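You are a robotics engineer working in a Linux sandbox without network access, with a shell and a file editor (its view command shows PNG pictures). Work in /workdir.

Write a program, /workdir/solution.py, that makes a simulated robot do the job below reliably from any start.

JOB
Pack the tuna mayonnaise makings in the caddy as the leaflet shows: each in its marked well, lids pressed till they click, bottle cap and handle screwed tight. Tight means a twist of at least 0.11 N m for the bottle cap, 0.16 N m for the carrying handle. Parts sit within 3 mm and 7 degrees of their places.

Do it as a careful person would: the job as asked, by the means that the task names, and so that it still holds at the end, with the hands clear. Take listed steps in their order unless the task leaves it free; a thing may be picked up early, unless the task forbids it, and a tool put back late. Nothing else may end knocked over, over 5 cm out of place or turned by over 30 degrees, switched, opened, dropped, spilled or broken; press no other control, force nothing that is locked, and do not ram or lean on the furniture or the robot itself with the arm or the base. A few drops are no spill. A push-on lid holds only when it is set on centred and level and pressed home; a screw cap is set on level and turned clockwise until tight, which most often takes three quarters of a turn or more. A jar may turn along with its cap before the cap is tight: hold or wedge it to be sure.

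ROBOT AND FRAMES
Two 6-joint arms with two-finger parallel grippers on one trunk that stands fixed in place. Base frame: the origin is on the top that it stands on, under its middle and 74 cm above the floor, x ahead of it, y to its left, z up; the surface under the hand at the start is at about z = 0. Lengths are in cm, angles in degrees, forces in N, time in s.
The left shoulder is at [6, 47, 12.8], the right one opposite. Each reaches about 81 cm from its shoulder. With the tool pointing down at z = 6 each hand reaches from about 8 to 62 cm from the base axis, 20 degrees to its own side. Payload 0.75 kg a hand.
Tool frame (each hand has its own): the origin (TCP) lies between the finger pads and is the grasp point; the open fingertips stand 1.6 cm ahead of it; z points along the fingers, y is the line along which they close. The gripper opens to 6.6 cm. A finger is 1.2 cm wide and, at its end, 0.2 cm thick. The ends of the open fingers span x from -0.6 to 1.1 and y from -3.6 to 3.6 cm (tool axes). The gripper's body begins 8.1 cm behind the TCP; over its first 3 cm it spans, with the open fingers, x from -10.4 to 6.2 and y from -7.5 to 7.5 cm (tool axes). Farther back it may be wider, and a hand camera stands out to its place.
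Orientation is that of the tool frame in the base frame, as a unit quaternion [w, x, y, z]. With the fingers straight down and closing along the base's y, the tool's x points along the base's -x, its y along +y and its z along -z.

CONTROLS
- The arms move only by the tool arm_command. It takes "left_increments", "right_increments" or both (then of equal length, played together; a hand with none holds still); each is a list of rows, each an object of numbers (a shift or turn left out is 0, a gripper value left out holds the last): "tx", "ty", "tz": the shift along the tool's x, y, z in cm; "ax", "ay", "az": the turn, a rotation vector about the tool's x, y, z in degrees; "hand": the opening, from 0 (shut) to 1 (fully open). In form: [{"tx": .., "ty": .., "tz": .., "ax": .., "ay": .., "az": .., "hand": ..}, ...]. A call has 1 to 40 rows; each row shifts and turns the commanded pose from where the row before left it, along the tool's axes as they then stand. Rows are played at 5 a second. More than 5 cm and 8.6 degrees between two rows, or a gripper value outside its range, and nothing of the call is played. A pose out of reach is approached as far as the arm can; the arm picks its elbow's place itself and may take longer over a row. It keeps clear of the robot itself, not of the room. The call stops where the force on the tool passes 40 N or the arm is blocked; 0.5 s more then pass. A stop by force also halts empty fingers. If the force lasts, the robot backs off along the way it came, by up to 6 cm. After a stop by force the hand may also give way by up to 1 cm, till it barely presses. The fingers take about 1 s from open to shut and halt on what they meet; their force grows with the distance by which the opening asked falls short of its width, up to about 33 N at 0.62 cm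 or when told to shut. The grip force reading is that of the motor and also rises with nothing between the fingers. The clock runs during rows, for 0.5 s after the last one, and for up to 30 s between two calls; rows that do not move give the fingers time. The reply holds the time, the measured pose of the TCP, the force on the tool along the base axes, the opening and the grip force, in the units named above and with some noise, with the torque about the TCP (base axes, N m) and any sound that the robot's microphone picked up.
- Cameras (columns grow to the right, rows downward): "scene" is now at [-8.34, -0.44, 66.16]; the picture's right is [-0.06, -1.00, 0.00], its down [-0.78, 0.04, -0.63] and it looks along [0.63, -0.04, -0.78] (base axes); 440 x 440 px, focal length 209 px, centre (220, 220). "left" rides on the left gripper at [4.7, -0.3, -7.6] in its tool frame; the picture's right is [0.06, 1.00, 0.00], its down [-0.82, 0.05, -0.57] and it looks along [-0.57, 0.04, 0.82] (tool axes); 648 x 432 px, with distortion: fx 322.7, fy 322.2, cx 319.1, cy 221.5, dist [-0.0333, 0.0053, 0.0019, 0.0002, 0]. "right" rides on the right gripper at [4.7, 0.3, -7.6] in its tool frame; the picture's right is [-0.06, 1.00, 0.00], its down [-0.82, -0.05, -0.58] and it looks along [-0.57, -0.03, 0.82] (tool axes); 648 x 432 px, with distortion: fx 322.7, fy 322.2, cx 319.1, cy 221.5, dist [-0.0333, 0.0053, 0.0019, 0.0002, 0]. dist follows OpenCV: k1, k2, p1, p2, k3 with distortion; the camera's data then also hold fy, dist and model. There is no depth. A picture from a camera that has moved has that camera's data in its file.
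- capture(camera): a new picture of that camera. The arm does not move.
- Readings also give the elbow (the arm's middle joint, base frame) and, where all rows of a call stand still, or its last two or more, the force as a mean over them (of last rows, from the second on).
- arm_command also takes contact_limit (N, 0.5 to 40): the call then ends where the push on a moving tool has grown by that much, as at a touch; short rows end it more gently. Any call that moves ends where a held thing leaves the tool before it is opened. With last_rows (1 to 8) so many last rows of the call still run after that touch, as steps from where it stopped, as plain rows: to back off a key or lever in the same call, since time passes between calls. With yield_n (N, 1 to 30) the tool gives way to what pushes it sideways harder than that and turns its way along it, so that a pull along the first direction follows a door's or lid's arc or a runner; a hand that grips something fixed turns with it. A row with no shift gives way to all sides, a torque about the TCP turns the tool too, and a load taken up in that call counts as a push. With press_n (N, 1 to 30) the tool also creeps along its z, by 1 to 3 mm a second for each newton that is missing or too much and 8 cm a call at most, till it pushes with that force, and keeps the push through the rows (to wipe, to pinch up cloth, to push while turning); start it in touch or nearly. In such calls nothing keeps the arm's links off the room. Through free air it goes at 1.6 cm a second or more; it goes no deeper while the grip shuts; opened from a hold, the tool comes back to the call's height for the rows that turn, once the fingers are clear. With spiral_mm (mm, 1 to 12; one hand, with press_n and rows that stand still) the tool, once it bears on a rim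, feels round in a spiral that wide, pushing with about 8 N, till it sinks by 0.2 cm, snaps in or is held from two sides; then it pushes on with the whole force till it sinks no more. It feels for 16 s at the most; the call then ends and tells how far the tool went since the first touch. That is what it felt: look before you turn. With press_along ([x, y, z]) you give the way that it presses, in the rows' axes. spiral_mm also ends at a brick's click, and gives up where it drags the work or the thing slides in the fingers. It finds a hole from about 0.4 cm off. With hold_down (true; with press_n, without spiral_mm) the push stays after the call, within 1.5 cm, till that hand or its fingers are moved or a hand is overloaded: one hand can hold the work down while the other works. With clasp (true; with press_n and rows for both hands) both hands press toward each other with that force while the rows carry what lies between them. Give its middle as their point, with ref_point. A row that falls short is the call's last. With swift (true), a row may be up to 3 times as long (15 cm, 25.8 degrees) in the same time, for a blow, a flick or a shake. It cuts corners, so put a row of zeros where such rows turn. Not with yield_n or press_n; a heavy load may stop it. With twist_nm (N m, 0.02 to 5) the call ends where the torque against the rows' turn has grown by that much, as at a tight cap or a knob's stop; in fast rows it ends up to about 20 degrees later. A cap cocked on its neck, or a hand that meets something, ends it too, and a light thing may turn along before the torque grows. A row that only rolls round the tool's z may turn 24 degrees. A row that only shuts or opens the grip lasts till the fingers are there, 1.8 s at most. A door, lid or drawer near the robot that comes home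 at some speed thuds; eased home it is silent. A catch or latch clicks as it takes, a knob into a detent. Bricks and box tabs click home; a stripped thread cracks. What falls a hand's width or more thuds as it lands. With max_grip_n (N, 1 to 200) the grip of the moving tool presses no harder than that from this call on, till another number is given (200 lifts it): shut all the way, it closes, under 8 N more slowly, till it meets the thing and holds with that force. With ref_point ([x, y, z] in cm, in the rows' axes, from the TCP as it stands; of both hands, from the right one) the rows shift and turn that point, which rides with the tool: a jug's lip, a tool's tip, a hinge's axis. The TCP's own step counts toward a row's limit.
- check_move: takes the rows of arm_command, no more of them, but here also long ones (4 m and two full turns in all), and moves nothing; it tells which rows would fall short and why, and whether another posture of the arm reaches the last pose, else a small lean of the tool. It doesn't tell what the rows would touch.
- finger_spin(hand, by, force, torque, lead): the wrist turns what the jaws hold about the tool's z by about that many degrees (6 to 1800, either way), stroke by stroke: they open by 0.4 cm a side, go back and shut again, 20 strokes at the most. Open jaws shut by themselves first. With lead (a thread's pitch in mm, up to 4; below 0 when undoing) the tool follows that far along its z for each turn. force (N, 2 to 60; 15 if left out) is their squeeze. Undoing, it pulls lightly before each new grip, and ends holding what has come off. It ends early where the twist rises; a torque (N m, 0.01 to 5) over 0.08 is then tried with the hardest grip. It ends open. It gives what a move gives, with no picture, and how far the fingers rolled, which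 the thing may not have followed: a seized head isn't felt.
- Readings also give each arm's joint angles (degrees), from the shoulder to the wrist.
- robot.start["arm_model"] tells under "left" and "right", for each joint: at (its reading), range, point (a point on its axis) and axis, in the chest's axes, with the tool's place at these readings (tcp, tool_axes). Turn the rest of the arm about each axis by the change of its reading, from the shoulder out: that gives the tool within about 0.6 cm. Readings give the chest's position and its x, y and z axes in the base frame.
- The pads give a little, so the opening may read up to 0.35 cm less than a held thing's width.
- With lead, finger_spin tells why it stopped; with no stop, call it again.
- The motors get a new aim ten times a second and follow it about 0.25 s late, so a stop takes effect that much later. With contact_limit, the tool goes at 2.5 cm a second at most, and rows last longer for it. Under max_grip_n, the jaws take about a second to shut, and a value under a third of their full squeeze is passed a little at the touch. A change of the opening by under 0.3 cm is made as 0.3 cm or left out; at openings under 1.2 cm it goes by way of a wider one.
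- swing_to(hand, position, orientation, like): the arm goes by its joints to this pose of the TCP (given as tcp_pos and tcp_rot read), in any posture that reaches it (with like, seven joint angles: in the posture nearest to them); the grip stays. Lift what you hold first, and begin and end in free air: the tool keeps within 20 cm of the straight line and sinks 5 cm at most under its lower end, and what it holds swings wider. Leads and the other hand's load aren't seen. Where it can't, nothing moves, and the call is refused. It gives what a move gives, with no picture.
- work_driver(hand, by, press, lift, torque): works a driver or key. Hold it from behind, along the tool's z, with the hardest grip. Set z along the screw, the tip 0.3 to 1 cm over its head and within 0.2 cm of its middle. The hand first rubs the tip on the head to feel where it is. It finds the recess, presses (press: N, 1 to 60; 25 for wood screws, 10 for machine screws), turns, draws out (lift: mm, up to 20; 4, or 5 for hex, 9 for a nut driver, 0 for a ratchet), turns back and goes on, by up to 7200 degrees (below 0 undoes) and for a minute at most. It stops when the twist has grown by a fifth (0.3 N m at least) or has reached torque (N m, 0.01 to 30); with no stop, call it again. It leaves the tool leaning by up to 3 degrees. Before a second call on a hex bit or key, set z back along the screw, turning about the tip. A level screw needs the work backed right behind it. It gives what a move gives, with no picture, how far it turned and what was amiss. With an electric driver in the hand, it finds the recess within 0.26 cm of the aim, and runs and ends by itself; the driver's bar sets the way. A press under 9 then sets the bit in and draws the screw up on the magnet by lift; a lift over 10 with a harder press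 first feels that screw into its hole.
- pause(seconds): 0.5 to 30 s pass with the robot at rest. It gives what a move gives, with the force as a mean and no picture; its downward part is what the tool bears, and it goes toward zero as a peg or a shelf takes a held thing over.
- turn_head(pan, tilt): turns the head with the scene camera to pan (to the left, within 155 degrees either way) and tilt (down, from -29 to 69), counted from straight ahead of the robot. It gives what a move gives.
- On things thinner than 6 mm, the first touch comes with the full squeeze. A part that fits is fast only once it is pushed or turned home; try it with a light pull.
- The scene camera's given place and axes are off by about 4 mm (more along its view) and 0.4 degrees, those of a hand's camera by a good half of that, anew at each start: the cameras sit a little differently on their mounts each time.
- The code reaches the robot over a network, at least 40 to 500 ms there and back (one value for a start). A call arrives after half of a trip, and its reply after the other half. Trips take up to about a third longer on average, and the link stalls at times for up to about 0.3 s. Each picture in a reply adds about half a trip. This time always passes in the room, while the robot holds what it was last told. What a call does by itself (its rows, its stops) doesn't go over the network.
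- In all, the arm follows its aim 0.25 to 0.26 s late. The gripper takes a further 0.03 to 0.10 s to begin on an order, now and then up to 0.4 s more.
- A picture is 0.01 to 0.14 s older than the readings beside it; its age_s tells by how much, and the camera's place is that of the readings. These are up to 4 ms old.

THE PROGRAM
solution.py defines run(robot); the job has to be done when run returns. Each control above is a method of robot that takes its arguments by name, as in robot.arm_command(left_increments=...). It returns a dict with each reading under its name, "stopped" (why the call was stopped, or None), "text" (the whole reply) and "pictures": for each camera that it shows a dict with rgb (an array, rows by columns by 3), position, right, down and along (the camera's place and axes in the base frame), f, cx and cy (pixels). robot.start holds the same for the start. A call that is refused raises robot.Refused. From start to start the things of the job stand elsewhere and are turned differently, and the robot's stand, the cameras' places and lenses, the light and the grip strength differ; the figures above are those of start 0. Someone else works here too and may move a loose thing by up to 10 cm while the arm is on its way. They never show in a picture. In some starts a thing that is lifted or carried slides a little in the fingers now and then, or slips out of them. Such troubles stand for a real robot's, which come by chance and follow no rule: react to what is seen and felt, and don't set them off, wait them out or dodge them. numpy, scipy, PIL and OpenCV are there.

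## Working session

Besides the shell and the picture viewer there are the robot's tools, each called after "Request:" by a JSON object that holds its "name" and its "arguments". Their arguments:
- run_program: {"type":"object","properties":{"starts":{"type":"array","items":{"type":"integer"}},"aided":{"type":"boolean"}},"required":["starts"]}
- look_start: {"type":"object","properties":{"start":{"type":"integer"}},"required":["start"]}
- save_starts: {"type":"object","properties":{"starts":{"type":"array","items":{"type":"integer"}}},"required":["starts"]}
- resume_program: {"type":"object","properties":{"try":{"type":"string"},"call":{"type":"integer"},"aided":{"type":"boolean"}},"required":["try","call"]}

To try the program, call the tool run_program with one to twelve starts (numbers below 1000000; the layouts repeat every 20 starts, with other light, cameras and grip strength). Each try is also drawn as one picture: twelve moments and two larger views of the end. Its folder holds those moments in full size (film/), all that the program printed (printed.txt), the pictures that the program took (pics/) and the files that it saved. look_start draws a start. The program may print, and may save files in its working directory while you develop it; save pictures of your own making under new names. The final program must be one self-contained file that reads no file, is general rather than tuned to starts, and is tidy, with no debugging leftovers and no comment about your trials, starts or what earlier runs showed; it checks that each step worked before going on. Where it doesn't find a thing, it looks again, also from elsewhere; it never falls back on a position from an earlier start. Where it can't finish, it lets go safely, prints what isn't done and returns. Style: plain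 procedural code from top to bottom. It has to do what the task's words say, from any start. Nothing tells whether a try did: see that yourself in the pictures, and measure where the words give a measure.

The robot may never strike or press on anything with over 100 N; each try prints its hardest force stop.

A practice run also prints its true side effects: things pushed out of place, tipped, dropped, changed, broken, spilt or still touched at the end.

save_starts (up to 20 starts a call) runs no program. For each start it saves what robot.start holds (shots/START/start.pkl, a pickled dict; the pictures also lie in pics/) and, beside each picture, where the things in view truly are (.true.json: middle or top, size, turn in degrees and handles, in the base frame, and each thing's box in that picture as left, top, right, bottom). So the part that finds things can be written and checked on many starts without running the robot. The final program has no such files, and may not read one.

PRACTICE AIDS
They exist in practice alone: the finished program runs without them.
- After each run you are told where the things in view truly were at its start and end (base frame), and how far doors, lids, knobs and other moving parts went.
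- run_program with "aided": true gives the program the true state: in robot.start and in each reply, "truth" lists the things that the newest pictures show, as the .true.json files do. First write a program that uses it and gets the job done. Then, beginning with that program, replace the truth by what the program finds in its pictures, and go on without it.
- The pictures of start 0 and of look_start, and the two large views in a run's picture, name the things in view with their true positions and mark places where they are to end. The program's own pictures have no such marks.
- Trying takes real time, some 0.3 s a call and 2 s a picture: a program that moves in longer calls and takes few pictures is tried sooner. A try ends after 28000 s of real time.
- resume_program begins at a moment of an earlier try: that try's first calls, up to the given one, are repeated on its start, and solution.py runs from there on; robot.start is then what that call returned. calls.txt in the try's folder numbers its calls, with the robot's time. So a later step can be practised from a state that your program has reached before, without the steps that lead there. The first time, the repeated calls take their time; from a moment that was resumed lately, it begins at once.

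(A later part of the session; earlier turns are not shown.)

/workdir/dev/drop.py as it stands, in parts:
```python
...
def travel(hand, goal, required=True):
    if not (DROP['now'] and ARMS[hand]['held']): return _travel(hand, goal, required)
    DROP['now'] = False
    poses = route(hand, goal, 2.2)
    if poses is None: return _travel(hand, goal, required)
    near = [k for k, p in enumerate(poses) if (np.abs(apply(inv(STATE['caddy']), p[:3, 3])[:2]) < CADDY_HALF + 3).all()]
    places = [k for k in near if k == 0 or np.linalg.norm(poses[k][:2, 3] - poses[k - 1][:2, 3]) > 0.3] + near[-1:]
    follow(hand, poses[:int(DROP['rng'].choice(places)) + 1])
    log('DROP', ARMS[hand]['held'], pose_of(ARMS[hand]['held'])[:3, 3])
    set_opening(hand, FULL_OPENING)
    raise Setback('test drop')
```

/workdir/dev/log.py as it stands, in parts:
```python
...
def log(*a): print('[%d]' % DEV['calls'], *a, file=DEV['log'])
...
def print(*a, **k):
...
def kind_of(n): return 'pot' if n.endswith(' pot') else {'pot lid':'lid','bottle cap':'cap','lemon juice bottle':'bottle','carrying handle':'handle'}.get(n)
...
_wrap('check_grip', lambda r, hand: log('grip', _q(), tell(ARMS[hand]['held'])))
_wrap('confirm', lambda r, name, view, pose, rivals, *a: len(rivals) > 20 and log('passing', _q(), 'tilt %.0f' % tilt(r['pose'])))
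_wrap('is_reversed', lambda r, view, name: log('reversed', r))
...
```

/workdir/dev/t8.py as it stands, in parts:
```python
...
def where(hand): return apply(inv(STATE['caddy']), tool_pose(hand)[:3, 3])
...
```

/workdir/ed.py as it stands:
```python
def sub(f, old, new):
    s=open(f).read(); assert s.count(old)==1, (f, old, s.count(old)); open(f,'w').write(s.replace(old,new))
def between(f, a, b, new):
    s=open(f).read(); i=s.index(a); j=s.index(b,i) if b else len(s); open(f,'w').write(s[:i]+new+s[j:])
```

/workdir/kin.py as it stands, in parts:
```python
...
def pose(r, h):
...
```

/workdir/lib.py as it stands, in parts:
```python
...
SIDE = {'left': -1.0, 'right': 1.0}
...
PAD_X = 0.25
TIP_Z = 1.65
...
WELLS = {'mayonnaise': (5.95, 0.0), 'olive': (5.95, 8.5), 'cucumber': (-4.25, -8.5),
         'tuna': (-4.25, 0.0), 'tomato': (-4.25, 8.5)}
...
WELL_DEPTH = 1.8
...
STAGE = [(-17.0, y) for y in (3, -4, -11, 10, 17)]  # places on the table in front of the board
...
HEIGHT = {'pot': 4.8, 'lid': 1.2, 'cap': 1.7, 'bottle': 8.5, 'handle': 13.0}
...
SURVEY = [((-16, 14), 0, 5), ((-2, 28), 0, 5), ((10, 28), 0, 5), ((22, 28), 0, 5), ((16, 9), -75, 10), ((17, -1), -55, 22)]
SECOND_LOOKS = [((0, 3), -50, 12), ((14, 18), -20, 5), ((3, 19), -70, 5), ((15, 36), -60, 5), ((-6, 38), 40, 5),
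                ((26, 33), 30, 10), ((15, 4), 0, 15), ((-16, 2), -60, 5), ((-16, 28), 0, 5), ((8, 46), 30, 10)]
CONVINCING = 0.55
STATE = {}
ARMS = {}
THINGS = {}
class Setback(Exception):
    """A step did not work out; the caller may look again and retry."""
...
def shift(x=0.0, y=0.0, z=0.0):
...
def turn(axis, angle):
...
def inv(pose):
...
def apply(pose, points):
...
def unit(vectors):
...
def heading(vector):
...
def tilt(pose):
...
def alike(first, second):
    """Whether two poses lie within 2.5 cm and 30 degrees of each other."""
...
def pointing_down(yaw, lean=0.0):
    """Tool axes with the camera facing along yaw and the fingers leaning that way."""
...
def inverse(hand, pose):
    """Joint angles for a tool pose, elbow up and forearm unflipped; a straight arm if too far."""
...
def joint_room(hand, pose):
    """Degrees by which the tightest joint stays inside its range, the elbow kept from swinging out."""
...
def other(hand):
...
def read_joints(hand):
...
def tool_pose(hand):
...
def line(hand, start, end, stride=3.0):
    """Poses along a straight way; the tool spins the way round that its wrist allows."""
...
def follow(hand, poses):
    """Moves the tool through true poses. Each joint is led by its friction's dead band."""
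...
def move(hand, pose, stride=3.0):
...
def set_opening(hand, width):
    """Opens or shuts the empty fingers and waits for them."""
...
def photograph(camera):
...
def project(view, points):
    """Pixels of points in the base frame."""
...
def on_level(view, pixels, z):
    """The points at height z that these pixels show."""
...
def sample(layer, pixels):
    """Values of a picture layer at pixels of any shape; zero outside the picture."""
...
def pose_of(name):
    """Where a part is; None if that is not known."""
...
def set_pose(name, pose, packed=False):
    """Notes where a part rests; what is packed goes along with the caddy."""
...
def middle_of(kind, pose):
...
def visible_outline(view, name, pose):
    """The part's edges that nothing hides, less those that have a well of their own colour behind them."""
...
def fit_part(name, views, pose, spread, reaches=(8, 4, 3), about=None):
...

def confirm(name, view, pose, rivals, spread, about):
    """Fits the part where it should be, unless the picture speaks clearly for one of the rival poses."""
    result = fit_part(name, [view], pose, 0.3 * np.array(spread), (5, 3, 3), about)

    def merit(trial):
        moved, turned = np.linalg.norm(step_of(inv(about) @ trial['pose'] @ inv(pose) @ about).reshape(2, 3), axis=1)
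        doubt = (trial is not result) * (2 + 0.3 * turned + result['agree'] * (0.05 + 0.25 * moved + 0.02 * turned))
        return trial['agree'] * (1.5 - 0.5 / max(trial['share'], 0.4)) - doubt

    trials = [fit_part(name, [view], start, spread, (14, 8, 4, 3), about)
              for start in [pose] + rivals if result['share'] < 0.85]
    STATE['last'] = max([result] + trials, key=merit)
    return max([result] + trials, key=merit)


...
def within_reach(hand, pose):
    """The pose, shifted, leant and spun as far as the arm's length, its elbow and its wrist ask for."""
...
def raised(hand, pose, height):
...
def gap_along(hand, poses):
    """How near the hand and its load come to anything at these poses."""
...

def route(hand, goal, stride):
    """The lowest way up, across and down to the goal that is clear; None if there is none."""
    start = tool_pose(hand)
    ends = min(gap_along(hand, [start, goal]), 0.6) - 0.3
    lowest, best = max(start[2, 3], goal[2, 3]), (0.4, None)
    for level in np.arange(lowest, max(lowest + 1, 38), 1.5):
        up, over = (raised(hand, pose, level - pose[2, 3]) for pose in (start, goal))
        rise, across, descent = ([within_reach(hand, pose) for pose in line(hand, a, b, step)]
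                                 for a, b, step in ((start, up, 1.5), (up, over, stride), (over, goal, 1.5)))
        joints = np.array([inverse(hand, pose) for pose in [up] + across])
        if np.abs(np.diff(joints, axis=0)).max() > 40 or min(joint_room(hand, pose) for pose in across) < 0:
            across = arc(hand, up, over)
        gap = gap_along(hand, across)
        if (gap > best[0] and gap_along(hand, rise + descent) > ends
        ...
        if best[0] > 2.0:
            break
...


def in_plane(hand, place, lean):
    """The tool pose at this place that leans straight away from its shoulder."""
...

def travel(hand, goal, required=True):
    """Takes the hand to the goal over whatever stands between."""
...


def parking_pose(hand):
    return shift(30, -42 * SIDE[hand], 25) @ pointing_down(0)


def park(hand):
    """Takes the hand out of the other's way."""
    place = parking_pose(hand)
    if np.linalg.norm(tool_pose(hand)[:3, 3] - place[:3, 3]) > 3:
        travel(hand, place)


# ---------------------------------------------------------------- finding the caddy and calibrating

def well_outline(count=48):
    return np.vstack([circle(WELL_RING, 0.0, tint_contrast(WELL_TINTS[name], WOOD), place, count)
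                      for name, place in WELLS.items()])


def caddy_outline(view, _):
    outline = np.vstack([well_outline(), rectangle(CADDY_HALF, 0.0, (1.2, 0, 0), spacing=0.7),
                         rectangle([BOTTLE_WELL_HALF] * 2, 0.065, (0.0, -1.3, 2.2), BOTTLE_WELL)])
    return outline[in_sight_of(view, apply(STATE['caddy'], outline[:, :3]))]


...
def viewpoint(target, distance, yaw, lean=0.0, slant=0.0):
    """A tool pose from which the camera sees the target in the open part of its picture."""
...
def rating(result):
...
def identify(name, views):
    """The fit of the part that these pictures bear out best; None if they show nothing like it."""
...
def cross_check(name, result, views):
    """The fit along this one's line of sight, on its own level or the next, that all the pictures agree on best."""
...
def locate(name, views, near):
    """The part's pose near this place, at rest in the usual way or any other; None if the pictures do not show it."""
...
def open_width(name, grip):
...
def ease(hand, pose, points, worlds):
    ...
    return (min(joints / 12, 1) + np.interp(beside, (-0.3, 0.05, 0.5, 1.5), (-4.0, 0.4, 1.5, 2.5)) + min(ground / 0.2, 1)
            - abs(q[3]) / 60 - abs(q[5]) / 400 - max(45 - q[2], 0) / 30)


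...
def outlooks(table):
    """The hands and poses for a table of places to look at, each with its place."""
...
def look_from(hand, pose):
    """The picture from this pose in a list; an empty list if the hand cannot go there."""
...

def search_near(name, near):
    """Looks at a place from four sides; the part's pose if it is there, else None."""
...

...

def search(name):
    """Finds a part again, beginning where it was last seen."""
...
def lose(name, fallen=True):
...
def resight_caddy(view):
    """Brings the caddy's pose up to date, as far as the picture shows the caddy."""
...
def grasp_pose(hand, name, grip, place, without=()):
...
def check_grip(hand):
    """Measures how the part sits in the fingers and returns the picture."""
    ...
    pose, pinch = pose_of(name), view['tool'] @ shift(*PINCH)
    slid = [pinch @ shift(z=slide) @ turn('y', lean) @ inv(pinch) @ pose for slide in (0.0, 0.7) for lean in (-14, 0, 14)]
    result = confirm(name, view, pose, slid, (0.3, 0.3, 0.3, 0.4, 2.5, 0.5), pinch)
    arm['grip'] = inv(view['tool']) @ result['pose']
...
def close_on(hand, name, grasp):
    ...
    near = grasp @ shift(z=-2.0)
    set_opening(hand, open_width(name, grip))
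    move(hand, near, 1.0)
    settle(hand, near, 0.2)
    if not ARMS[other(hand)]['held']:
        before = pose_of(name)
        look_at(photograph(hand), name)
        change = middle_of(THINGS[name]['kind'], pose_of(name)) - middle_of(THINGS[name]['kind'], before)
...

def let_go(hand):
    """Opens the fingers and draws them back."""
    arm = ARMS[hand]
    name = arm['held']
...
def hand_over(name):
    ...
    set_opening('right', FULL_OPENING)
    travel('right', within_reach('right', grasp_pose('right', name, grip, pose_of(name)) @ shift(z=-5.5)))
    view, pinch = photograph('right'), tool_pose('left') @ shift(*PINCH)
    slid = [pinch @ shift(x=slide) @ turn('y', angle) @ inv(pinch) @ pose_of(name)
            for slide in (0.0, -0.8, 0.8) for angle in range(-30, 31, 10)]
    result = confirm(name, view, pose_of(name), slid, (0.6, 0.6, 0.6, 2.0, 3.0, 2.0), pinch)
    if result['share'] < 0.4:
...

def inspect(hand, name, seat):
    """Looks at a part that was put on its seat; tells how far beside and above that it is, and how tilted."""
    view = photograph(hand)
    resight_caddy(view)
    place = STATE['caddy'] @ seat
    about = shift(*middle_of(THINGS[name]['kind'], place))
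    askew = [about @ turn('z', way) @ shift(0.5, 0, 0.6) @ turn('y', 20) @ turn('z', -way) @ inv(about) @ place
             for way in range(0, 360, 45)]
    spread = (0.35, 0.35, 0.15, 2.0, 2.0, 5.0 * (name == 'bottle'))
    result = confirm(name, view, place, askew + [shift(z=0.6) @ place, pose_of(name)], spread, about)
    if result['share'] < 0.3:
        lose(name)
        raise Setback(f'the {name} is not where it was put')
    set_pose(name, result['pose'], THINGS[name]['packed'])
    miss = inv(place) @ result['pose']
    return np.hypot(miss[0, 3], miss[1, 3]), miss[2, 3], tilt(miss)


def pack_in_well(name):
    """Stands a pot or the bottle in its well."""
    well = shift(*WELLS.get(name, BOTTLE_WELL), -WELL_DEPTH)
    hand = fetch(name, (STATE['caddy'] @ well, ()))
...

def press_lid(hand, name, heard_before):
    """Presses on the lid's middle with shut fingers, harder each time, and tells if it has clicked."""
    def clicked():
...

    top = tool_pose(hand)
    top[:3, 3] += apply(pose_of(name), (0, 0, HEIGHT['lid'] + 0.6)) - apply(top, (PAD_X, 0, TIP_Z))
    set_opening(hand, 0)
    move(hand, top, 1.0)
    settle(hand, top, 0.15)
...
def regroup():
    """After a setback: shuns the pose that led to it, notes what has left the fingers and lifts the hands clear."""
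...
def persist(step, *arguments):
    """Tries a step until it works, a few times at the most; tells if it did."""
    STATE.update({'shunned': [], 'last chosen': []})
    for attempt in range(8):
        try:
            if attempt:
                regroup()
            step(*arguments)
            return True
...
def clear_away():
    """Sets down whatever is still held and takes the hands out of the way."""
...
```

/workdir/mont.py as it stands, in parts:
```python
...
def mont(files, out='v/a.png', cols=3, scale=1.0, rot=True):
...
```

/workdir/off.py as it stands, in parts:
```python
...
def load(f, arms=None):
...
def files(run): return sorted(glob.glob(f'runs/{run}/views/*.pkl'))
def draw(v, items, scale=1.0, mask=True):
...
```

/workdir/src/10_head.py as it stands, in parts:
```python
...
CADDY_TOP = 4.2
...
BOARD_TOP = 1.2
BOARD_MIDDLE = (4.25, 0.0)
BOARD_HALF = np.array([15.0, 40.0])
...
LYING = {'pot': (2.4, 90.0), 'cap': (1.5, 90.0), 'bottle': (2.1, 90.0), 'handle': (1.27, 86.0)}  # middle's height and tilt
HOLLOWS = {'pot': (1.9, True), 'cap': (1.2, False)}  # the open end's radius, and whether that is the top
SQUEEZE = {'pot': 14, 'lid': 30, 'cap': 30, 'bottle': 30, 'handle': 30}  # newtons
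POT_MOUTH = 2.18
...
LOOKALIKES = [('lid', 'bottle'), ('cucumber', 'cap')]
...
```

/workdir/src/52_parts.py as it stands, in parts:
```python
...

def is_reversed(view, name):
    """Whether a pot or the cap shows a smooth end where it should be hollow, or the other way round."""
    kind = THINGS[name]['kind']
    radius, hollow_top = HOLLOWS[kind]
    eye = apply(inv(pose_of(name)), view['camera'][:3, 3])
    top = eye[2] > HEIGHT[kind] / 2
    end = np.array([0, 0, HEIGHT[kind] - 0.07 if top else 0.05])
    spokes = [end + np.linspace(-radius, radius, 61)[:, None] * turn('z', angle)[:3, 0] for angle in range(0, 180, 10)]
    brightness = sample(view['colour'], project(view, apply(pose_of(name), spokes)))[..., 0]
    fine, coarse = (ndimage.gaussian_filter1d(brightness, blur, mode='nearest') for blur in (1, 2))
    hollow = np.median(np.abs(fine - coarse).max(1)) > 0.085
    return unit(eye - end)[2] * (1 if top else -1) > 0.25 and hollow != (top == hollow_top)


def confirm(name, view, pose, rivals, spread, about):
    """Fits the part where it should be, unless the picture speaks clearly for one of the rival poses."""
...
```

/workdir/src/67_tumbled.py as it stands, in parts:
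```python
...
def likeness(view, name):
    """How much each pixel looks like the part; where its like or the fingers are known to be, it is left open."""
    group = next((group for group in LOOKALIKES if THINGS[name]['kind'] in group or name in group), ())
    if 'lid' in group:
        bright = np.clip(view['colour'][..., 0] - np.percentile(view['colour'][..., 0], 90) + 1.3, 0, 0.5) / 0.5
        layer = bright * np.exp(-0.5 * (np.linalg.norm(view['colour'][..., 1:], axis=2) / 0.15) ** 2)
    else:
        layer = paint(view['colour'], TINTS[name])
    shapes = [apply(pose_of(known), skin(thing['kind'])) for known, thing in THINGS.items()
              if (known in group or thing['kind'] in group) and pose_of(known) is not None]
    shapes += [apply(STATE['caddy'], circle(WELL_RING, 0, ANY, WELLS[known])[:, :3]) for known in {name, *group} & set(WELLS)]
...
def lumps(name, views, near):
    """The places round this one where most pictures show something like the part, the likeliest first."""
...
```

```bash
cd /workdir && python3 - <<'E'
import glob,re,numpy as np,collections
np.set_printoptions(precision=2,suppress=True,linewidth=200)
S=collections.defaultdict(list)
for d in sorted(glob.glob('/workdir/runs/03[5-8]_start*')):
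    for l in open(d+'/log.txt'):
        m=re.search(r'\] inspect (\d+)/([\d.]+)/\S+ (\w+).* true .* t(\d+) \| err \[(.*)\] tilt ([\d.]+) beside (\S+) above (\S+) lean (\S+)',l)
        if m: S[m[3]].append([float(m[k]) for k in (1,2,7,8,9)])
for k,s in S.items():
    s=np.array(s); print(k,len(s)); print(np.percentile(s,[0,5,50,95,100],axis=0).T.tolist().__repr__()[:0], *['%s %s'%(n,np.percentile(s[:,i],[0,5,50,95,100])) for i,n in enumerate(('agree','share','beside','above','lean'))],sep=' | ')
E
cat > dbg1.py <<'E'
from off import *
import lib
v=load('runs/038_start129/views/0302.pkl')
print(read_joints('left'), ARMS['left']['held'])
spot=apply(STATE['table'],(*STAGE[0],0)); goal=in_plane('left', spot+(0,0,13),0)
start=tool_pose('left'); hand='left'
print('ends',gap_along(hand,[start]),gap_along(hand,[goal]), joint_room(hand,goal))
for level in (13,16,20,26,32):
    up, over = (raised(hand, pose, level - pose[2, 3]) for pose in (start, goal))
    rise, across, descent = ([within_reach(hand, pose) for pose in line(hand, a, b, step)] for a, b, step in ((start, up, 1.5), (up, over, 2.2), (over, goal, 1.5)))
    joints = np.array([inverse(hand, pose) for pose in [up] + across])
    print(level, np.abs(np.diff(joints, axis=0)).max(), min(joint_room(hand, pose) for pose in across), gap_along(hand,across), gap_along(hand,rise+descent), inverse(hand,up), inverse(hand,over))
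E
python3 dbg1.py
```

```text
mayonnaise 34
 | agree [37.   39.   48.   51.05 54.  ] | share [0.75 0.78 0.91 0.96 0.98] | beside [0.04 0.05 0.07 0.1  0.12] | above [-0.01  0.    0.02  0.03  0.03] | lean [0.   0.1  0.2  0.33 0.4 ]
olive 34
 | agree [30.   33.65 48.5  50.35 53.  ] | share [0.67 0.74 0.86 0.89 0.91] | beside [0.02 0.05 0.16 0.3  0.31] | above [-0.11 -0.04  0.03  0.05  0.06] | lean [0.1  0.1  2.05 2.33 2.4 ]
cucumber 34
 | agree [33. 35. 45. 49. 49.] | share [0.66 0.73 0.82 0.86 0.87] | beside [0.   0.04 0.11 0.25 0.28] | above [-0.11 -0.06  0.    0.04  0.06] | lean [0.   0.47 1.9  2.3  2.7 ]
tuna 33
 | agree [18. 31. 34. 35. 36.] | share [0.67 0.7  0.78 0.82 0.85] | beside [0.02 0.03 0.12 0.22 0.48] | above [-0.23 -0.12 -0.03 -0.01 -0.01] | lean [0.  0.1 0.2 1.1 1.9]
tomato 32
 | agree [30.   32.   36.5  39.45 41.  ] | share [0.67 0.71 0.8  0.86 0.87] | beside [0.03 0.05 0.19 0.27 0.27] | above [-0.22 -0.18 -0.08  0.02  0.26] | lean [0.   0.06 2.3  2.6  2.7 ]
lid 139
 | agree [ 47.   90.7 102.  115.  117. ] | share [0.51 0.8  0.89 0.96 0.98] | beside [0.01 0.02 0.09 0.17 0.27] | above [-0.1   0.    0.02  0.03  0.72] | lean [0.  0.  0.1 0.2 1.2]
bottle 24
 | agree [ 85.    88.    99.5  106.85 109.  ] | share [0.6  0.62 0.74 0.78 0.81] | beside [0.06 0.07 0.11 0.22 0.26] | above [-0.13 -0.02  0.01  0.03  0.03] | lean [0.2  0.2  0.3  1.07 1.4 ]
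cap 23
 | agree [51.  51.  52.  54.9 55. ] | share [0.88 0.88 0.9  0.95 0.95] | beside [0.03 0.03 0.09 0.17 0.19] | above [-0.03 -0.02 -0.01  0.    0.  ] | lean [0.  0.  0.  0.1 0.1]
handle 20
 | agree [49.  50.9 56.  64.1 66. ] | share [0.56 0.59 0.66 0.74 0.75] | beside [0.01 0.01 0.05 0.22 0.23] | above [-0.03 -0.01  0.    0.02  0.03] | lean [0.1 0.2 0.3 1.3 1.3]
[  83.6   11.1  116.1  -26.6   17.4 -146.8] tomato
ends 2.4649345874786377 4.146456241607666 39.41000689242412
13 10.514390788676224 20.07664588874826 -2.9236249923706055 3.654566764831543 [  82.31    4.88  111.    -15.44   29.27 -156.83] [79.3  24.96 73.62 -0.   81.42  0.  ]
16 9.674080282071714 16.624555035705384 -2.7574212551116943 3.654566764831543 [  82.31    2.66  107.64  -13.22   34.68 -159.44] [79.3  24.29 68.93 -0.   86.78  0.  ]
20 8.98523156634272 13.388644636988175 -2.759730815887451 3.654566764831543 [  82.31    0.52  102.31  -11.22   41.98 -161.99] [79.3  24.39 61.12 -0.   94.49  0.  ]
26 7.957530215670573 2.80268867337071 -2.7468209266662598 3.664468288421631 [  82.31   -0.89   92.43   -9.37   53.09 -162.72] [ 79.3   27.77  43.89  -0.   108.34   0.  ]
32 7.016231441825511 2.170649825003437 -2.686655044555664 3.6562576293945312 [  82.31   -0.02   79.87   -8.28   64.63 -162.81] [ 79.3   26.86  32.87  -0.   118.27  -0.  ]
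```

```bash
cd /workdir && export OMP_NUM_THREADS=1; python3 ev12.py 038_start127 "lid 2" 281 283 286 288; for r in 038_start130:317:329 038_start128:219:231 038_start128:396:409; do IFS=: read a b c <<< "$r"; n=$(grep "^\[$c\]\|^\[$((c-1))\]" runs/$a/log.txt | grep -o "locate lid ." | head -1 | cut -c8-); python3 ev12.py $a "$n" $(ls runs/$a/views | sed 's/.pkl//' | awk -v b=$b -v c=$c '$0+0>b && $0+0<c'); done; python3 - <<'E'
from off import *
for n in (214,230):
    v=load(f'runs/038_start131/views/{n:04d}.pkl'); print(read_joints('left'), tool_pose('left')[:3,3], tool_pose('left')[:3,2], STATE['reading']['left_force'], gap_along('left',[tool_pose('left')]))
E
```

```text
038_start127 lid 2 true [37.7, 5.5, 7.1] 0 lumps [17.  16.3 14.5 14.8 17. ] 0.2s
   ['171/0.35 e18.0 t124', '162/0.33 e17.7 t57', '128/0.26 e16.9 t35', '128/0.27 e16.9 t146'] 2.2s
   ['161/0.36 e16.9 t110', '159/0.37 e17.6 t115', '115/0.24 e17.9 t104', '113/0.25 e17.1 t81'] 4.1s
038_start130 lid 1 true [37.7, 5.6, 7.1] 0 lumps [16.6 16.4 17.6 14.4 12.6 16.9] 0.1s
   ['170/0.41 e17.2 t44', '108/0.22 e18.1 t104', '96/0.20 e17.5 t30', '86/0.20 e17.5 t29'] 2.1s
   ['152/0.31 e17.0 t40', '139/0.28 e17.3 t121', '138/0.28 e17.7 t61', '135/0.27 e17.0 t83'] 4.1s
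038_start128 lid 2 true [41.7, 12.9, 1.8] 180 lumps [ 1.9 11.4 19.5 16.4 18.3] 0.2s
   ['242/0.59 e0.3 t10', '234/0.56 e0.0 t5', '231/0.55 e0.1 t1', '227/0.51 e0.1 t26'] 2.1s
   ['151/0.34 e13.0 t127', '144/0.34 e13.0 t53', '125/0.26 e13.5 t30', '119/0.25 e13.1 t27'] 4.0s
038_start128 lid 4 true [32.6, 8.7, 4.8] 180 lumps [ 1.7 17.  15.4 15.5 11.9 14.3] 0.1s
   ['256/0.55 e0.1 t0', '254/0.55 e0.1 t0', '233/0.54 e0.7 t10', '217/0.46 e0.3 t12'] 2.0s
   ['71/0.20 e16.8 t120', '69/0.21 e15.6 t45', '67/0.18 e15.7 t104', '65/0.19 e16.9 t62'] 3.9s
[ 75.9   1.3 122.1  20.3  20.8 151.4] [14.44  4.83 10.01] [ 0.01 -0.59 -0.81] [-1.0, -0.3, 2.3] 4.710936069488525
[ 93.9  34.1  77.3 -33.4  85.1 -46.4] [14.37  2.33  7.43] [ 0.54  0.24 -0.81] [-0.1, -22.3, -3.3] -2.6607985496520996
```

```bash
cd /workdir && cat > dbg2.py <<'E'
from off import *
import lib
ims=[]
for run,n,name in (('038_start128',234,'lid 2'),('038_start128',239,'lid 2'),('038_start128',412,'lid 4'),('038_start128',415,'lid 4'),('038_start128',383,'lid 4'),('038_start128',451,'lid 4')):
    v=load(f'runs/{run}/views/{n:04d}.pkl'); P=pose_of(name)
    c=project(v,middle_of('lid',P)); x,y=np.round(c).astype(int); r=100
    im=cv2.getRectSubPix(v['rgb'][:,:,::-1].copy(),(2*r,2*r),(float(x),float(y)))[::-1,::-1]
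    ims.append(cv2.resize(im,None,fx=2,fy=2,interpolation=cv2.INTER_CUBIC))
mont(ims,'v/a.png',3,1)
E
python3 dbg2.py
```

```text
(no output)
```

View /workdir/v/a.png

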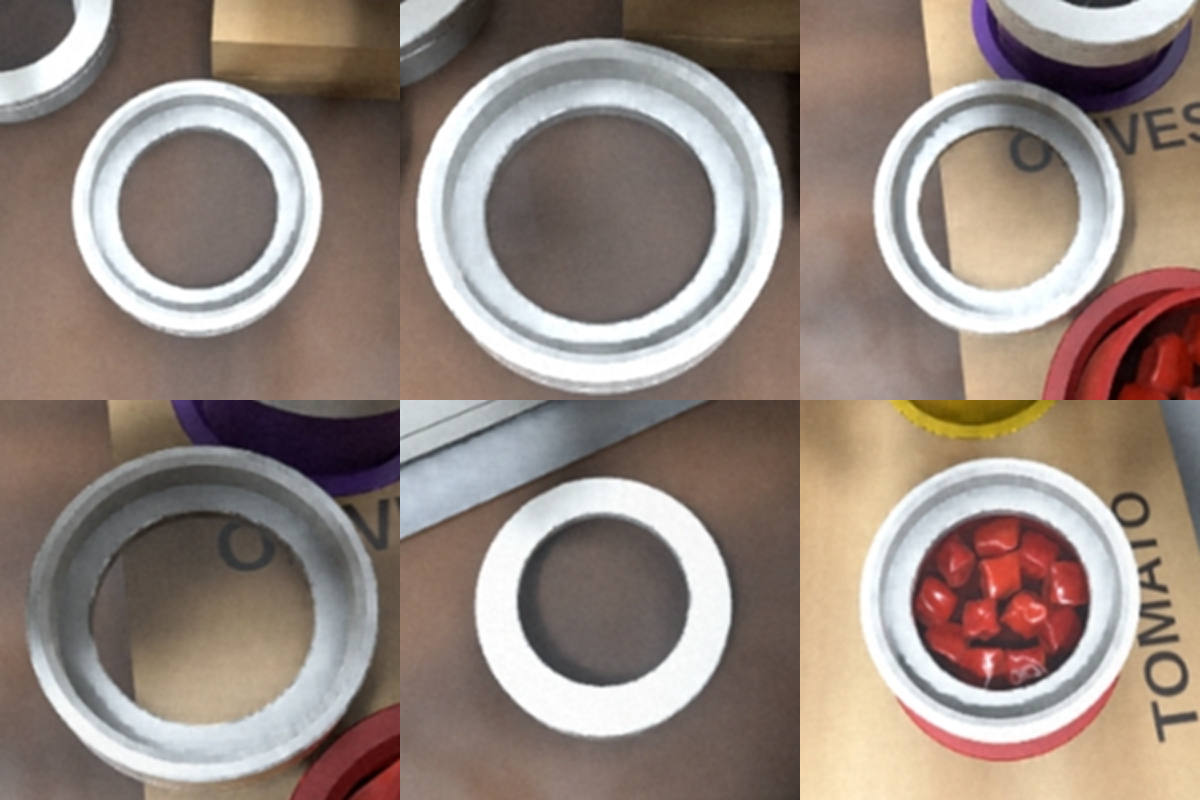

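```bash
cd /workdir && cat > dbg3.py <<'E'
from off import *
import lib
v=load('runs/038_start127/views/0235.pkl'); name='tuna'
print([ (t['centre'],t['tilt'],t.get('turn'),[k for k in t]) for t in v['truth'] if 'tuna' in t['name']])
place=STATE['caddy']@shift(*WELLS['tuna'],-WELL_DEPTH)
about = shift(*middle_of('pot', place))
askew = [about @ turn('z', way) @ shift(0.5, 0, 0.6) @ turn('y', 20) @ turn('z', -way) @ inv(about) @ place for way in range(0, 360, 45)]
spread = (0.35, 0.35, 0.15, 2.0, 2.0, 0)
R=[fit_part(name,[v],p,spread,(14,8,4,3),about) for p in [place]+askew]
for r in R: print(r['agree'],'%.2f'%r['share'],middle_of('pot',r['pose']),'%.0f'%tilt(r['pose']))
b=max(R,key=lambda r:r['agree'])
mont([draw(v,[(r['pose'],visible_outline(v,name,r['pose']))],1.0) for r in (R[0],b)],'v/a.png',2,1)
E
python3 dbg3.py
```

```text
[([27.3, -2.5, 5.5], 26, None, ['name', 'centre', 'size', 'yaw', 'tilt', 'foot_top_z'])]
10 0.34 [27.12 -3.16  4.83] 0
7 0.14 [27.42 -3.06  5.4 ] 20
18 0.33 [27.13 -2.43  5.4 ] 20
28 0.49 [26.82 -2.43  5.4 ] 20
30 0.53 [26.97 -2.36  5.37] 21
10 0.19 [26.54 -2.91  5.42] 20
10 0.22 [26.91 -3.2   5.44] 20
8 0.31 [27.22 -3.24  5.41] 20
9 0.20 [27.41 -3.39  5.41] 20
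```

View /workdir/v/a.png

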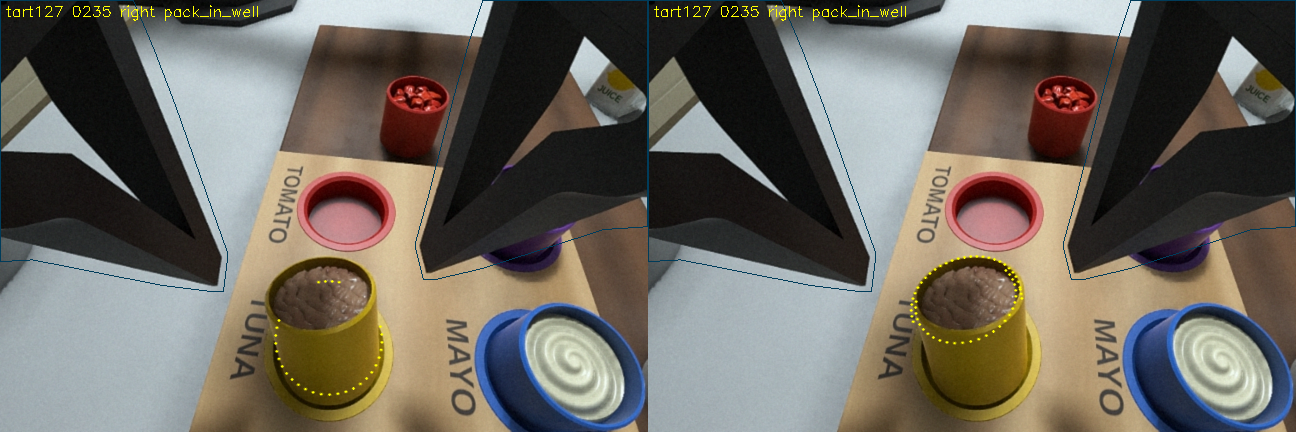

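```bash
cd /workdir && python3 - <<'E'
from ed import sub, between
# confirm on several views
sub('src/52_parts.py',"def confirm(name, view, pose, rivals, spread, about):","def confirm(name, views, pose, rivals, spread, about):")
sub('src/52_parts.py',"unless the picture speaks clearly","unless the pictures speak clearly")
sub('src/52_parts.py',"fit_part(name, [view], pose, 0.3","fit_part(name, views, pose, 0.3")
sub('src/52_parts.py',"fit_part(name, [view], start,","fit_part(name, views, start,")
sub('src/75_handle.py',"result = confirm(name, view, pose, slid,","result = confirm(name, [view], pose, slid,")
sub('src/75_handle.py',"result = confirm(name, view, pose_of(name), slid,","result = confirm(name, [view], pose_of(name), slid,")
sub('src/75_handle.py',"""    slid = [pinch @ shift(z=slide) @ turn('y', lean) @ inv(pinch) @ pose for slide in (0.0, 0.7) for lean in (-14, 0, 14)]
""","""    slid = [pinch @ turn('y', lean) @ inv(pinch) @ shift(z=-slide) @ pose
            for slide in (0.0, 0.6, 1.2, 1.8) for lean in (-14, 0, 14)]
""")
between('src/80_fitting.py',"def inspect(","def pack_in_well(",'''def inspect(hand, name, seat):
    """Looks at a part that was put on its seat; tells how far beside and above that it is, and how tilted."""
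    views = [photograph(hand)]
    resight_caddy(views[0])
    place = STATE['caddy'] @ seat
    about = shift(*middle_of(THINGS[name]['kind'], place))
    rivals = [about @ turn('z', way) @ shift(0.5, 0, 0.6) @ turn('y', 20) @ turn('z', -way) @ inv(about) @ place
              for way in range(0, 360, 45)] + [shift(z=0.6) @ place, pose_of(name)]
    spread = (0.35, 0.35, 0.15, 2.0, 2.0, 5.0 * (name == 'bottle'))
    result = confirm(name, views, place, rivals, spread, about)
    if result['agree'] < 26 or result['share'] < 0.5:
        result = confirm(name, views + look_round(about[:3, 3]), place, rivals, spread, about)
    if result['share'] < 0.35:
        lose(name)
        raise Setback(f'the {name} is not where it was put')
    set_pose(name, result['pose'], THINGS[name]['packed'])
    miss = inv(place) @ result['pose']
    return np.hypot(miss[0, 3], miss[1, 3]), miss[2, 3], tilt(miss)


''')
sub('src/80_fitting.py','''def press_lid(hand, name, heard_before):''','''def press_lid(hand, name, tool, heard_before):''')
sub('src/80_fitting.py','''    top = tool_pose(hand)
    top[:3, 3] += apply(pose_of(name), (0, 0, HEIGHT['lid'] + 0.6)) - apply(top, (PAD_X, 0, TIP_Z))
    set_opening(hand, 0)
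''','''    top = shift(*(apply(pose_of(name), (0, 0, HEIGHT['lid'] + 0.6)) - apply(tool, (PAD_X, 0, TIP_Z)))) @ tool
    set_opening(hand, 0)
    approach(hand, top)
''')
sub('src/80_fitting.py','''    let_go(hand)
    beside, above, lean = inspect(hand, name, seat)
    if beside > 0.5 or lean > 8:''','''    tool = tool_pose(hand)
    let_go(hand)
    beside, above, lean = inspect(hand, name, seat)
    if beside > 0.5 or lean > 8:''')
sub('src/80_fitting.py',"press_lid(hand, name, heard_before):\n        raise","press_lid(hand, name, tool, heard_before):\n        raise")
# looking round
between('src/72_look.py',"def search_near(","def search(name)",'''def look_round(place):
    """Pictures of a place from up to four sides."""
    target = np.r_[place[:2], min(place[2], 5.0)]
    poses = [(hand, viewpoint(target, 28, heading(target - ARMS[hand]['shoulder']) + swerve, 10))
             for hand in sorted(SIDE, key=lambda hand: SIDE[hand] * place[1]) for swerve in (-45, 45)]
    return [view for hand, pose in poses for view in look_from(hand, within_reach(hand, pose))]


def search_near(name, near):
    """The part's pose if it is found round this place, else None."""
    views = look_round(near * (1, 1, 0) + (0, 0, 3))
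    return locate(name, views, near) if views else None


def search_afar(name, near):
    """Looks over the table from one place after another, the nearest first, and follows up what may be the part."""
    stations, best, views, followed = list(outlooks(SECOND_LOOKS + SURVEY)), None, [], []
    if near is not None:
        stations.sort(key=lambda station: np.linalg.norm(station[2] - near))
    for hand, pose, _ in stations:
        fresh = look_from(hand, pose)
        views += fresh
        result = identify(name, fresh)
        best = max(best, result, key=rating)
        if len(views) > 1 and rating(best) > 0.7:
            break
        place = middle_of(THINGS[name]['kind'], result['pose']) if rating(result) > 0.48 else None
        if place is not None and all(np.linalg.norm(place - old) > 6 for old in followed):
            followed.append(place)
            found = search_near(name, place)
            if found is not None:
                return found
    return cross_check(name, best, views)['pose'] if rating(best) > CONVINCING else None


''')
# travel with a detour
sub('src/55_travel.py','''def route(hand, goal, stride):
    """The lowest way up, across and down to the goal that is clear; None if there is none."""
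    start = tool_pose(hand)
    ends =''','''def route(hand, start, goal):
    """The lowest way up, across and down to the goal that is clear; None if there is none."""
    stride = 2.2 if ARMS[hand]['held'] else 3.2
    ends =''')
between('src/55_travel.py',"def travel(","def park(",'''def parking_pose(hand):
    return shift(30, -42 * SIDE[hand], 25) @ pointing_down(0)


def detour(hand, start, goal):
    """A way on which the hand does its turning in the open, out at its own side; None if there is none."""
    place = apply(STATE['table'], (0, -26 * SIDE[hand], 20))
    stations = [start] + [within_reach(hand, shift(*(place - pose[:3, 3])) @ pose) for pose in (start, goal)] + [goal]
    legs = [route(hand, first, second) for first, second in zip(stations, stations[1:])]
    return None if None in legs else sum(legs, [])


def travel(hand, goal, required=True):
    """Takes the hand to the goal over whatever stands between, and tells if it could."""
    poses = route(hand, tool_pose(hand), goal) or detour(hand, tool_pose(hand), goal)
    if poses is None and required:
        raise Setback(f'the {hand} hand has no clear way')
    if poses is not None:
        follow(hand, poses)
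    return poses is not None


''')
sub('src/55_travel.py','''        travel(hand, place)''','''        travel(hand, place)


def approach(hand, pose):
    """Travels to a hand's breadth short of this pose, unless the hand is about there."""
    short = within_reach(hand, pose @ shift(z=-5.5))
    if not alike(tool_pose(hand), short):
        park(other(hand)) if not ARMS[other(hand)]['held'] else None
        travel(hand, short)''')
sub('src/55_travel.py',"""        park(other(hand)) if not ARMS[other(hand)]['held'] else None
""","""        if not ARMS[other(hand)]['held']:
            park(other(hand))
""")
sub('src/75_handle.py','''    set_opening(hand, open_width(name, grip))
    move(hand, near, 1.0)''','''    approach(hand, grasp)
    set_opening(hand, open_width(name, grip))
    move(hand, near, 1.0)''')
sub('src/75_handle.py','''    travel('right', within_reach('right', grasp_pose('right', name, grip, pose_of(name)) @ shift(z=-5.5)))
''','''    approach('right', grasp_pose('right', name, grip, pose_of(name)))
''')
# keep off the straight wrist
sub('src/70_plan.py',"- abs(q[3]) / 60 - abs(q[5]) / 400 - max(45 - q[2], 0) / 30)","- abs(q[3]) / 60 - abs(q[5]) / 400 - max(45 - q[2], 0) / 30 - max(32 - q[4], 0) / 10)")
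# take anew every second time
sub('src/90_run.py','''    for attempt in range(8):
        try:
            if attempt:
                regroup()
''','''    for attempt in range(10):
        try:
            if attempt:
                regroup()
            if attempt % 3 == 2 and 'caddy' in STATE:
                clear_away()
''')
sub('src/90_run.py','''"""Tries a step until it works, a few times at the most; tells if it did."""''','''"""Tries a step until it works, now and then with a new grip, ten times at the most; tells if it did."""''')
sub('dev/log.py',"lambda r, name, view, pose, rivals, *a: len(rivals) > 20","lambda r, name, views, pose, rivals, *a: len(rivals) > 20")
sub('dev/drop.py',"poses = route(hand, goal, 2.2)","poses = route(hand, tool_pose(hand), goal)")
E
./build.sh dev/log.py; grep -n "route(" src/*.py; cat > ev14.py <<'E'
"""lid side statistics"""
from off import *
import lib,re
rows=[]
for d in sorted(glob.glob('runs/03[28]_start*')+glob.glob('runs/036_start10[0-9]')):
    for f in files(d[5:]):
        raw=pickle.load(open(f,'rb')); hand=raw['camera']
        if hand not in SIDE or not raw['truth'] or not raw['arms'][hand]['held']: continue
        name=raw['arms'][hand]['held']
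        if not name.startswith('lid'): continue
        v=load(f); lib.photograph=lambda h: v
        try: check_grip(hand)
        except Setback: continue
        T=STATE['table']@shift(z=4.2)@inv(STATE['true_caddy'])
        c=[(np.linalg.norm(apply(T,t['centre'])-middle_of('lid',pose_of(name))),t['tilt']) for t in raw['truth'] if kind_of(t['name'])=='lid']
        if not c or min(c)[0]>1.5: continue
        P=pose_of(name); eye=apply(inv(P),v['camera'][:3,3]); top=eye[2]>0.6
        hollow=(abs(min(c)[1]-tilt(P))>90)==top
        end=np.array([0,0,1.13 if top else 0.05])
        sp=np.array([end+np.linspace(2.05,2.65,16)[:,None]*turn('z',a)[:3,0] for a in range(0,360,10)])
        px=project(v,apply(P,sp)); b=sample(v['colour'],px)[...,0]; free=(sample(v['free'],px)>0.99).all(1)
        fine,coarse=(ndimage.gaussian_filter1d(b,k,mode='nearest') for k in (1,2))
        m=np.abs(fine-coarse).max(1)[free]; r=np.ptp(fine,axis=1)[free]
        rows.append((hollow,np.median(m),np.median(r),free.sum(),unit(eye-end)[2],f[5:-4]))
for h in (False,True):
    a=np.array([r[1:5] for r in rows if r[0]==h]); print(h,len(a)); print(np.percentile(a,[0,5,50,95,100],axis=0).round(3).tolist())
print(sorted([(round(r[2],2),r[5]) for r in rows if not r[0]])[-5:]); print(sorted([(round(r[2],2),r[5]) for r in rows if r[0]])[:5])
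E
OMP_NUM_THREADS=1 python3 ev14.py
```

```text
src/55_travel.py:38:def route(hand, start, goal):
src/55_travel.py:83:    legs = [route(hand, first, second) for first, second in zip(stations, stations[1:])]
src/55_travel.py:89:    poses = route(hand, tool_pose(hand), goal) or detour(hand, tool_pose(hand), goal)
False 120
[[0.001, 0.007, 25.0, -0.988], [0.002, 0.018, 27.0, 0.678], [0.004, 0.054, 28.0, 0.867], [0.006, 0.144, 28.0, 0.884], [0.009, 0.18, 30.0, 0.904]]
True 37
[[0.021, 0.215, 27.0, -0.984], [0.025, 0.237, 28.0, -0.914], [0.038, 0.377, 28.0, 0.888], [0.062, 0.635, 30.0, 0.95], [0.066, 0.679, 30.0, 0.953]]
[(np.float32(0.16), '038_start128/views/0361'), (np.float32(0.17), '036_start107/views/0249'), (np.float32(0.18), '036_start107/views/0251'), (np.float32(0.18), '036_start109/views/0242'), (np.float32(0.18), '036_start109/views/0244')]
[(np.float32(0.21), '038_start128/views/0588'), (np.float32(0.24), '038_start128/views/0285'), (np.float32(0.24), '038_start128/views/0514'), (np.float32(0.24), '038_start128/views/0590'), (np.float32(0.25), '038_start128/views/0512')]
```

```bash
cd /workdir && python3 - <<'E'
from ed import sub, between
sub('src/10_head.py',"""HOLLOWS = {'pot': (1.9, True), 'cap': (1.2, False)}  # the open end's radius, and whether that is the top
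""","""# For what is hollow at one end: whether that is the top, and the stretch along a radius over which
# the brightness is then more uneven than this.
HOLLOWS = {'pot': (True, np.linspace(-1.9, 1.9, 61), 0.085), 'cap': (False, np.linspace(-1.2, 1.2, 61), 0.085),
           'lid': (False, np.linspace(2.05, 2.65, 16), 0.014)}
""")
between('src/52_parts.py',"def is_reversed(","def confirm(",'''def is_reversed(view, name):
    """Whether a part shows a smooth end where it should be hollow, or the other way round."""
    kind = THINGS[name]['kind']
    hollow_top, stretch, uneven = HOLLOWS[kind]
    eye = apply(inv(pose_of(name)), view['camera'][:3, 3])
    top = eye[2] > HEIGHT[kind] / 2
    end = np.array([0, 0, HEIGHT[kind] - 0.07 if top else 0.05])
    spokes = [end + stretch[:, None] * turn('z', angle)[:3, 0] for angle in range(0, 360, 10)]
    brightness = sample(view['colour'], project(view, apply(pose_of(name), spokes)))[..., 0]
    fine, coarse = (ndimage.gaussian_filter1d(brightness, blur, mode='nearest') for blur in (1, 2))
    hollow = np.median(np.abs(fine - coarse).max(1)) > uneven
    return unit(eye - end)[2] * (1 if top else -1) > 0.25 and hollow != (top == hollow_top)


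''')
sub('src/67_tumbled.py','''    """How much each pixel looks like the part; where its like or the fingers are known to be, it is left open."""
    group = next((group for group in LOOKALIKES if THINGS[name]['kind'] in group or name in group), ())
    if 'lid' in group:
        bright = np.clip(view['colour'][..., 0] - np.percentile(view['colour'][..., 0], 90) + 1.3, 0, 0.5) / 0.5
        layer = bright * np.exp(-0.5 * (np.linalg.norm(view['colour'][..., 1:], axis=2) / 0.15) ** 2)
''','''    """How much each pixel looks like the part; where its like or the fingers are known to be, it is left open."""
    group = next((group for group in LOOKALIKES if THINGS[name]['kind'] in group or name in group), ())
    if 'lid' in group:
        bright = np.clip(view['colour'][..., 0] - np.percentile(view['colour'][..., 0], 90) + 1.3, 0, 0.5) / 0.5
        layer = bright * np.exp(-0.5 * (np.linalg.norm(view['colour'][..., 1:], axis=2) / 0.15) ** 2)
        behind = apply(inv(STATE['table']), on_level(view, np.indices(layer.shape)[::-1].reshape(2, -1).T, BOARD_TOP))
        on_board = (np.abs(behind[:, :2] - BOARD_MIDDLE) < BOARD_HALF - 0.3).all(1).reshape(layer.shape)
        layer = np.where(on_board, layer, np.minimum(layer, 0.3))
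''')
E
./build.sh dev/log.py; cat > ev13.py <<'E'
"""replays every locate of these runs: ev13.py '03[78]_*' [name part]"""
from off import *
import sys,re,time,lib
def cases(pattern):
    for d in sorted(sum((glob.glob('runs/'+p) for p in pattern.split(',')),[])):
        seen=set()
        for l in open(d+'/log.txt'):
            m=re.match(r'\[(\d+)\] locate (lid \d|\w+) (\d) ',l)
            if m and m[2] not in seen:
                seen.add(m[2])
                fs=[f for f in files(d[5:]) if int(f[-8:-4])<=int(m[1])][-int(m[3]):]
                yield d[5:],m[2],fs
def truth_of(name,views):
    kind=THINGS[name]['kind']; T=STATE['table']@shift(z=CADDY_TOP)@inv(STATE['true_caddy'])
    known=[middle_of(kind,pose_of(n)) for n,t in THINGS.items() if t['kind']==kind and pose_of(n) is not None]
    ts=[t for v in views for t in v['truth'] if kind_of(t['name'])==kind and (kind!='pot' or name in t['name'])]
    if not ts: return np.zeros(3),-1
    t=max(ts,key=lambda t:min([np.linalg.norm(apply(T,t['centre'])-k) for k in known]+[9])); return apply(T,t['centre']),t['tilt']
if __name__=='__main__':
  for run,name,fs in cases(sys.argv[1]):
    if len(sys.argv)>2 and sys.argv[2] not in name: continue
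    views=[load(f) for f in fs]; kind=THINGS[name]['kind']; near=THINGS[name]['last seen']; c,tt=truth_of(name,views)
    if near is None: near=c
    t0=time.process_time(); P=locate(name,views,near); b=STATE['located']
    print(run,fs[-1][-8:-4],name,len(views),'true',c,tt,'| %.2f'%b[0],'e%.1f t%.0f'%(np.linalg.norm(middle_of(kind,b[-1]['pose'])-c),tilt(b[-1]['pose'])) if len(b)>1 else '','lumps',np.linalg.norm(lumps(name,views,near)[:4]-c,axis=1).round(1),'%.0fs'%(time.process_time()-t0))
E
sed -i "s/m=np.abs(fine-coarse).max(1)\[free\]/m=np.abs(fine-coarse).max(1)/" ev14.py; export OMP_NUM_THREADS=1; (python3 ev14.py > f1.txt &) ; python3 ev13.py '03[78]_*'; cat f1.txt | head -4
```

```text
037_start120 0209 tomato 4 true [26.94  4.8   5.6 ] 54 | 0.75 e0.1 t55 lumps [ 1.  12.4 17.8 17.9] 3s
037_start121 0101 mayonnaise 4 true [38.42  1.17  6.6 ] 0 | 0.74 e0.1 t0 lumps [ 3.1  4.9 12.5 20.7] 1s
037_start121 0174 cucumber 2 true [48.97 32.45  3.6 ] 0 | 0.86 e0.3 t0 lumps [0.5] 0s
037_start122 0132 cucumber 2 true [30.52 31.41  3.6 ] 0 | 0.74 e0.3 t1 lumps [1.] 0s
037_start123 0088 mayonnaise 4 true [42.18  4.7   6.6 ] 2 | 0.43 e0.3 t1 lumps [ 3.2  8.4 20.7] 7s
037_start123 0188 cucumber 4 true [30.07 -0.32  6.6 ] 0 | 0.59 e0.2 t0 lumps [0.9] 3s
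037_start125 0118 olive 4 true [ 27.93 -15.89   5.7 ] 133 | 0.84 e0.0 t133 lumps [0.8] 3s
037_start125 0179 cucumber 4 true [26.73 24.7   3.6 ] 0 | 0.75 e0.2 t0 lumps [0.5] 1s
037_start125 0238 tuna 4 true [ 23.43 -23.74   3.6 ] 0 | 0.73 e0.3 t0 lumps [15.9 20.3  1.6 18.2] 1s
038_start126 0276 lid 4 4 true [ 28.42 -23.2    1.8 ] 180 | 0.89 e0.1 t180 lumps [ 2.  27.3 11.9 14.9] 1s
038_start126 0526 cap 4 true [-71.36  33.66 -72.5 ] 91 | 0.10 e152.2 t79 lumps [150.4 148.3 151.9 154.4] 6s
038_start127 0169 tuna 4 true [ 25.93 -23.88   3.6 ] 180 | 0.58 e0.3 t179 lumps [0.5] 3s
038_start127 0288 lid 2 4 true [37.33  5.66  7.1 ] 0 | 0.74 e0.1 t2 lumps [ 1.9  9.2 12.7 16. ] 6s
038_start128 0230 lid 2 4 true [41.85 12.76  1.8 ] 180 | 0.70 e0.0 t179 lumps [ 1.7 18.3] 5s
038_start128 0408 lid 4 4 true [32.73  8.59  4.8 ] 180 | 0.52 e0.1 t0 lumps [1.7 7.5] 7s
038_start129 0154 cucumber 4 true [35.74 17.15  3.6 ] 90 | 0.81 e0.1 t92 lumps [0.7] 1s
038_start129 0248 tomato 4 true [43.65 13.38  3.6 ] 90 | 0.58 e0.1 t91 lumps [0.5] 3s
038_start130 0191 cucumber 4 true [25.89 23.86  3.6 ] 0 | 0.74 e0.1 t0 lumps [0.5] 1s
038_start130 0247 tuna 4 true [ 46.66 -16.66   3.6 ] 0 | 0.78 e0.2 t1 lumps [ 1.3 23.4 10.7 15.7] 1s
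038_start130 0328 lid 1 4 true [37.88  5.55  7.1 ] 0 | 0.90 e0.1 t0 lumps [ 2.2  9.4  7.8 16.1] 5s
038_start131 0186 tuna 4 true [27.07 -3.57  5.7 ] 126 | 0.66 e0.1 t55 lumps [ 1.2 13.4 20.2 18. ] 8s
False 120
[[0.002, 0.007, 25.0, -0.988], [0.003, 0.018, 27.0, 0.678], [0.004, 0.054, 28.0, 0.867], [0.007, 0.144, 28.0, 0.884], [0.009, 0.18, 30.0, 0.904]]
True 37
[[0.021, 0.215, 27.0, -0.984], [0.029, 0.237, 28.0, -0.914], [0.041, 0.377, 28.0, 0.888], [0.059, 0.635, 30.0, 0.95], [0.067, 0.679, 30.0, 0.953]]
```

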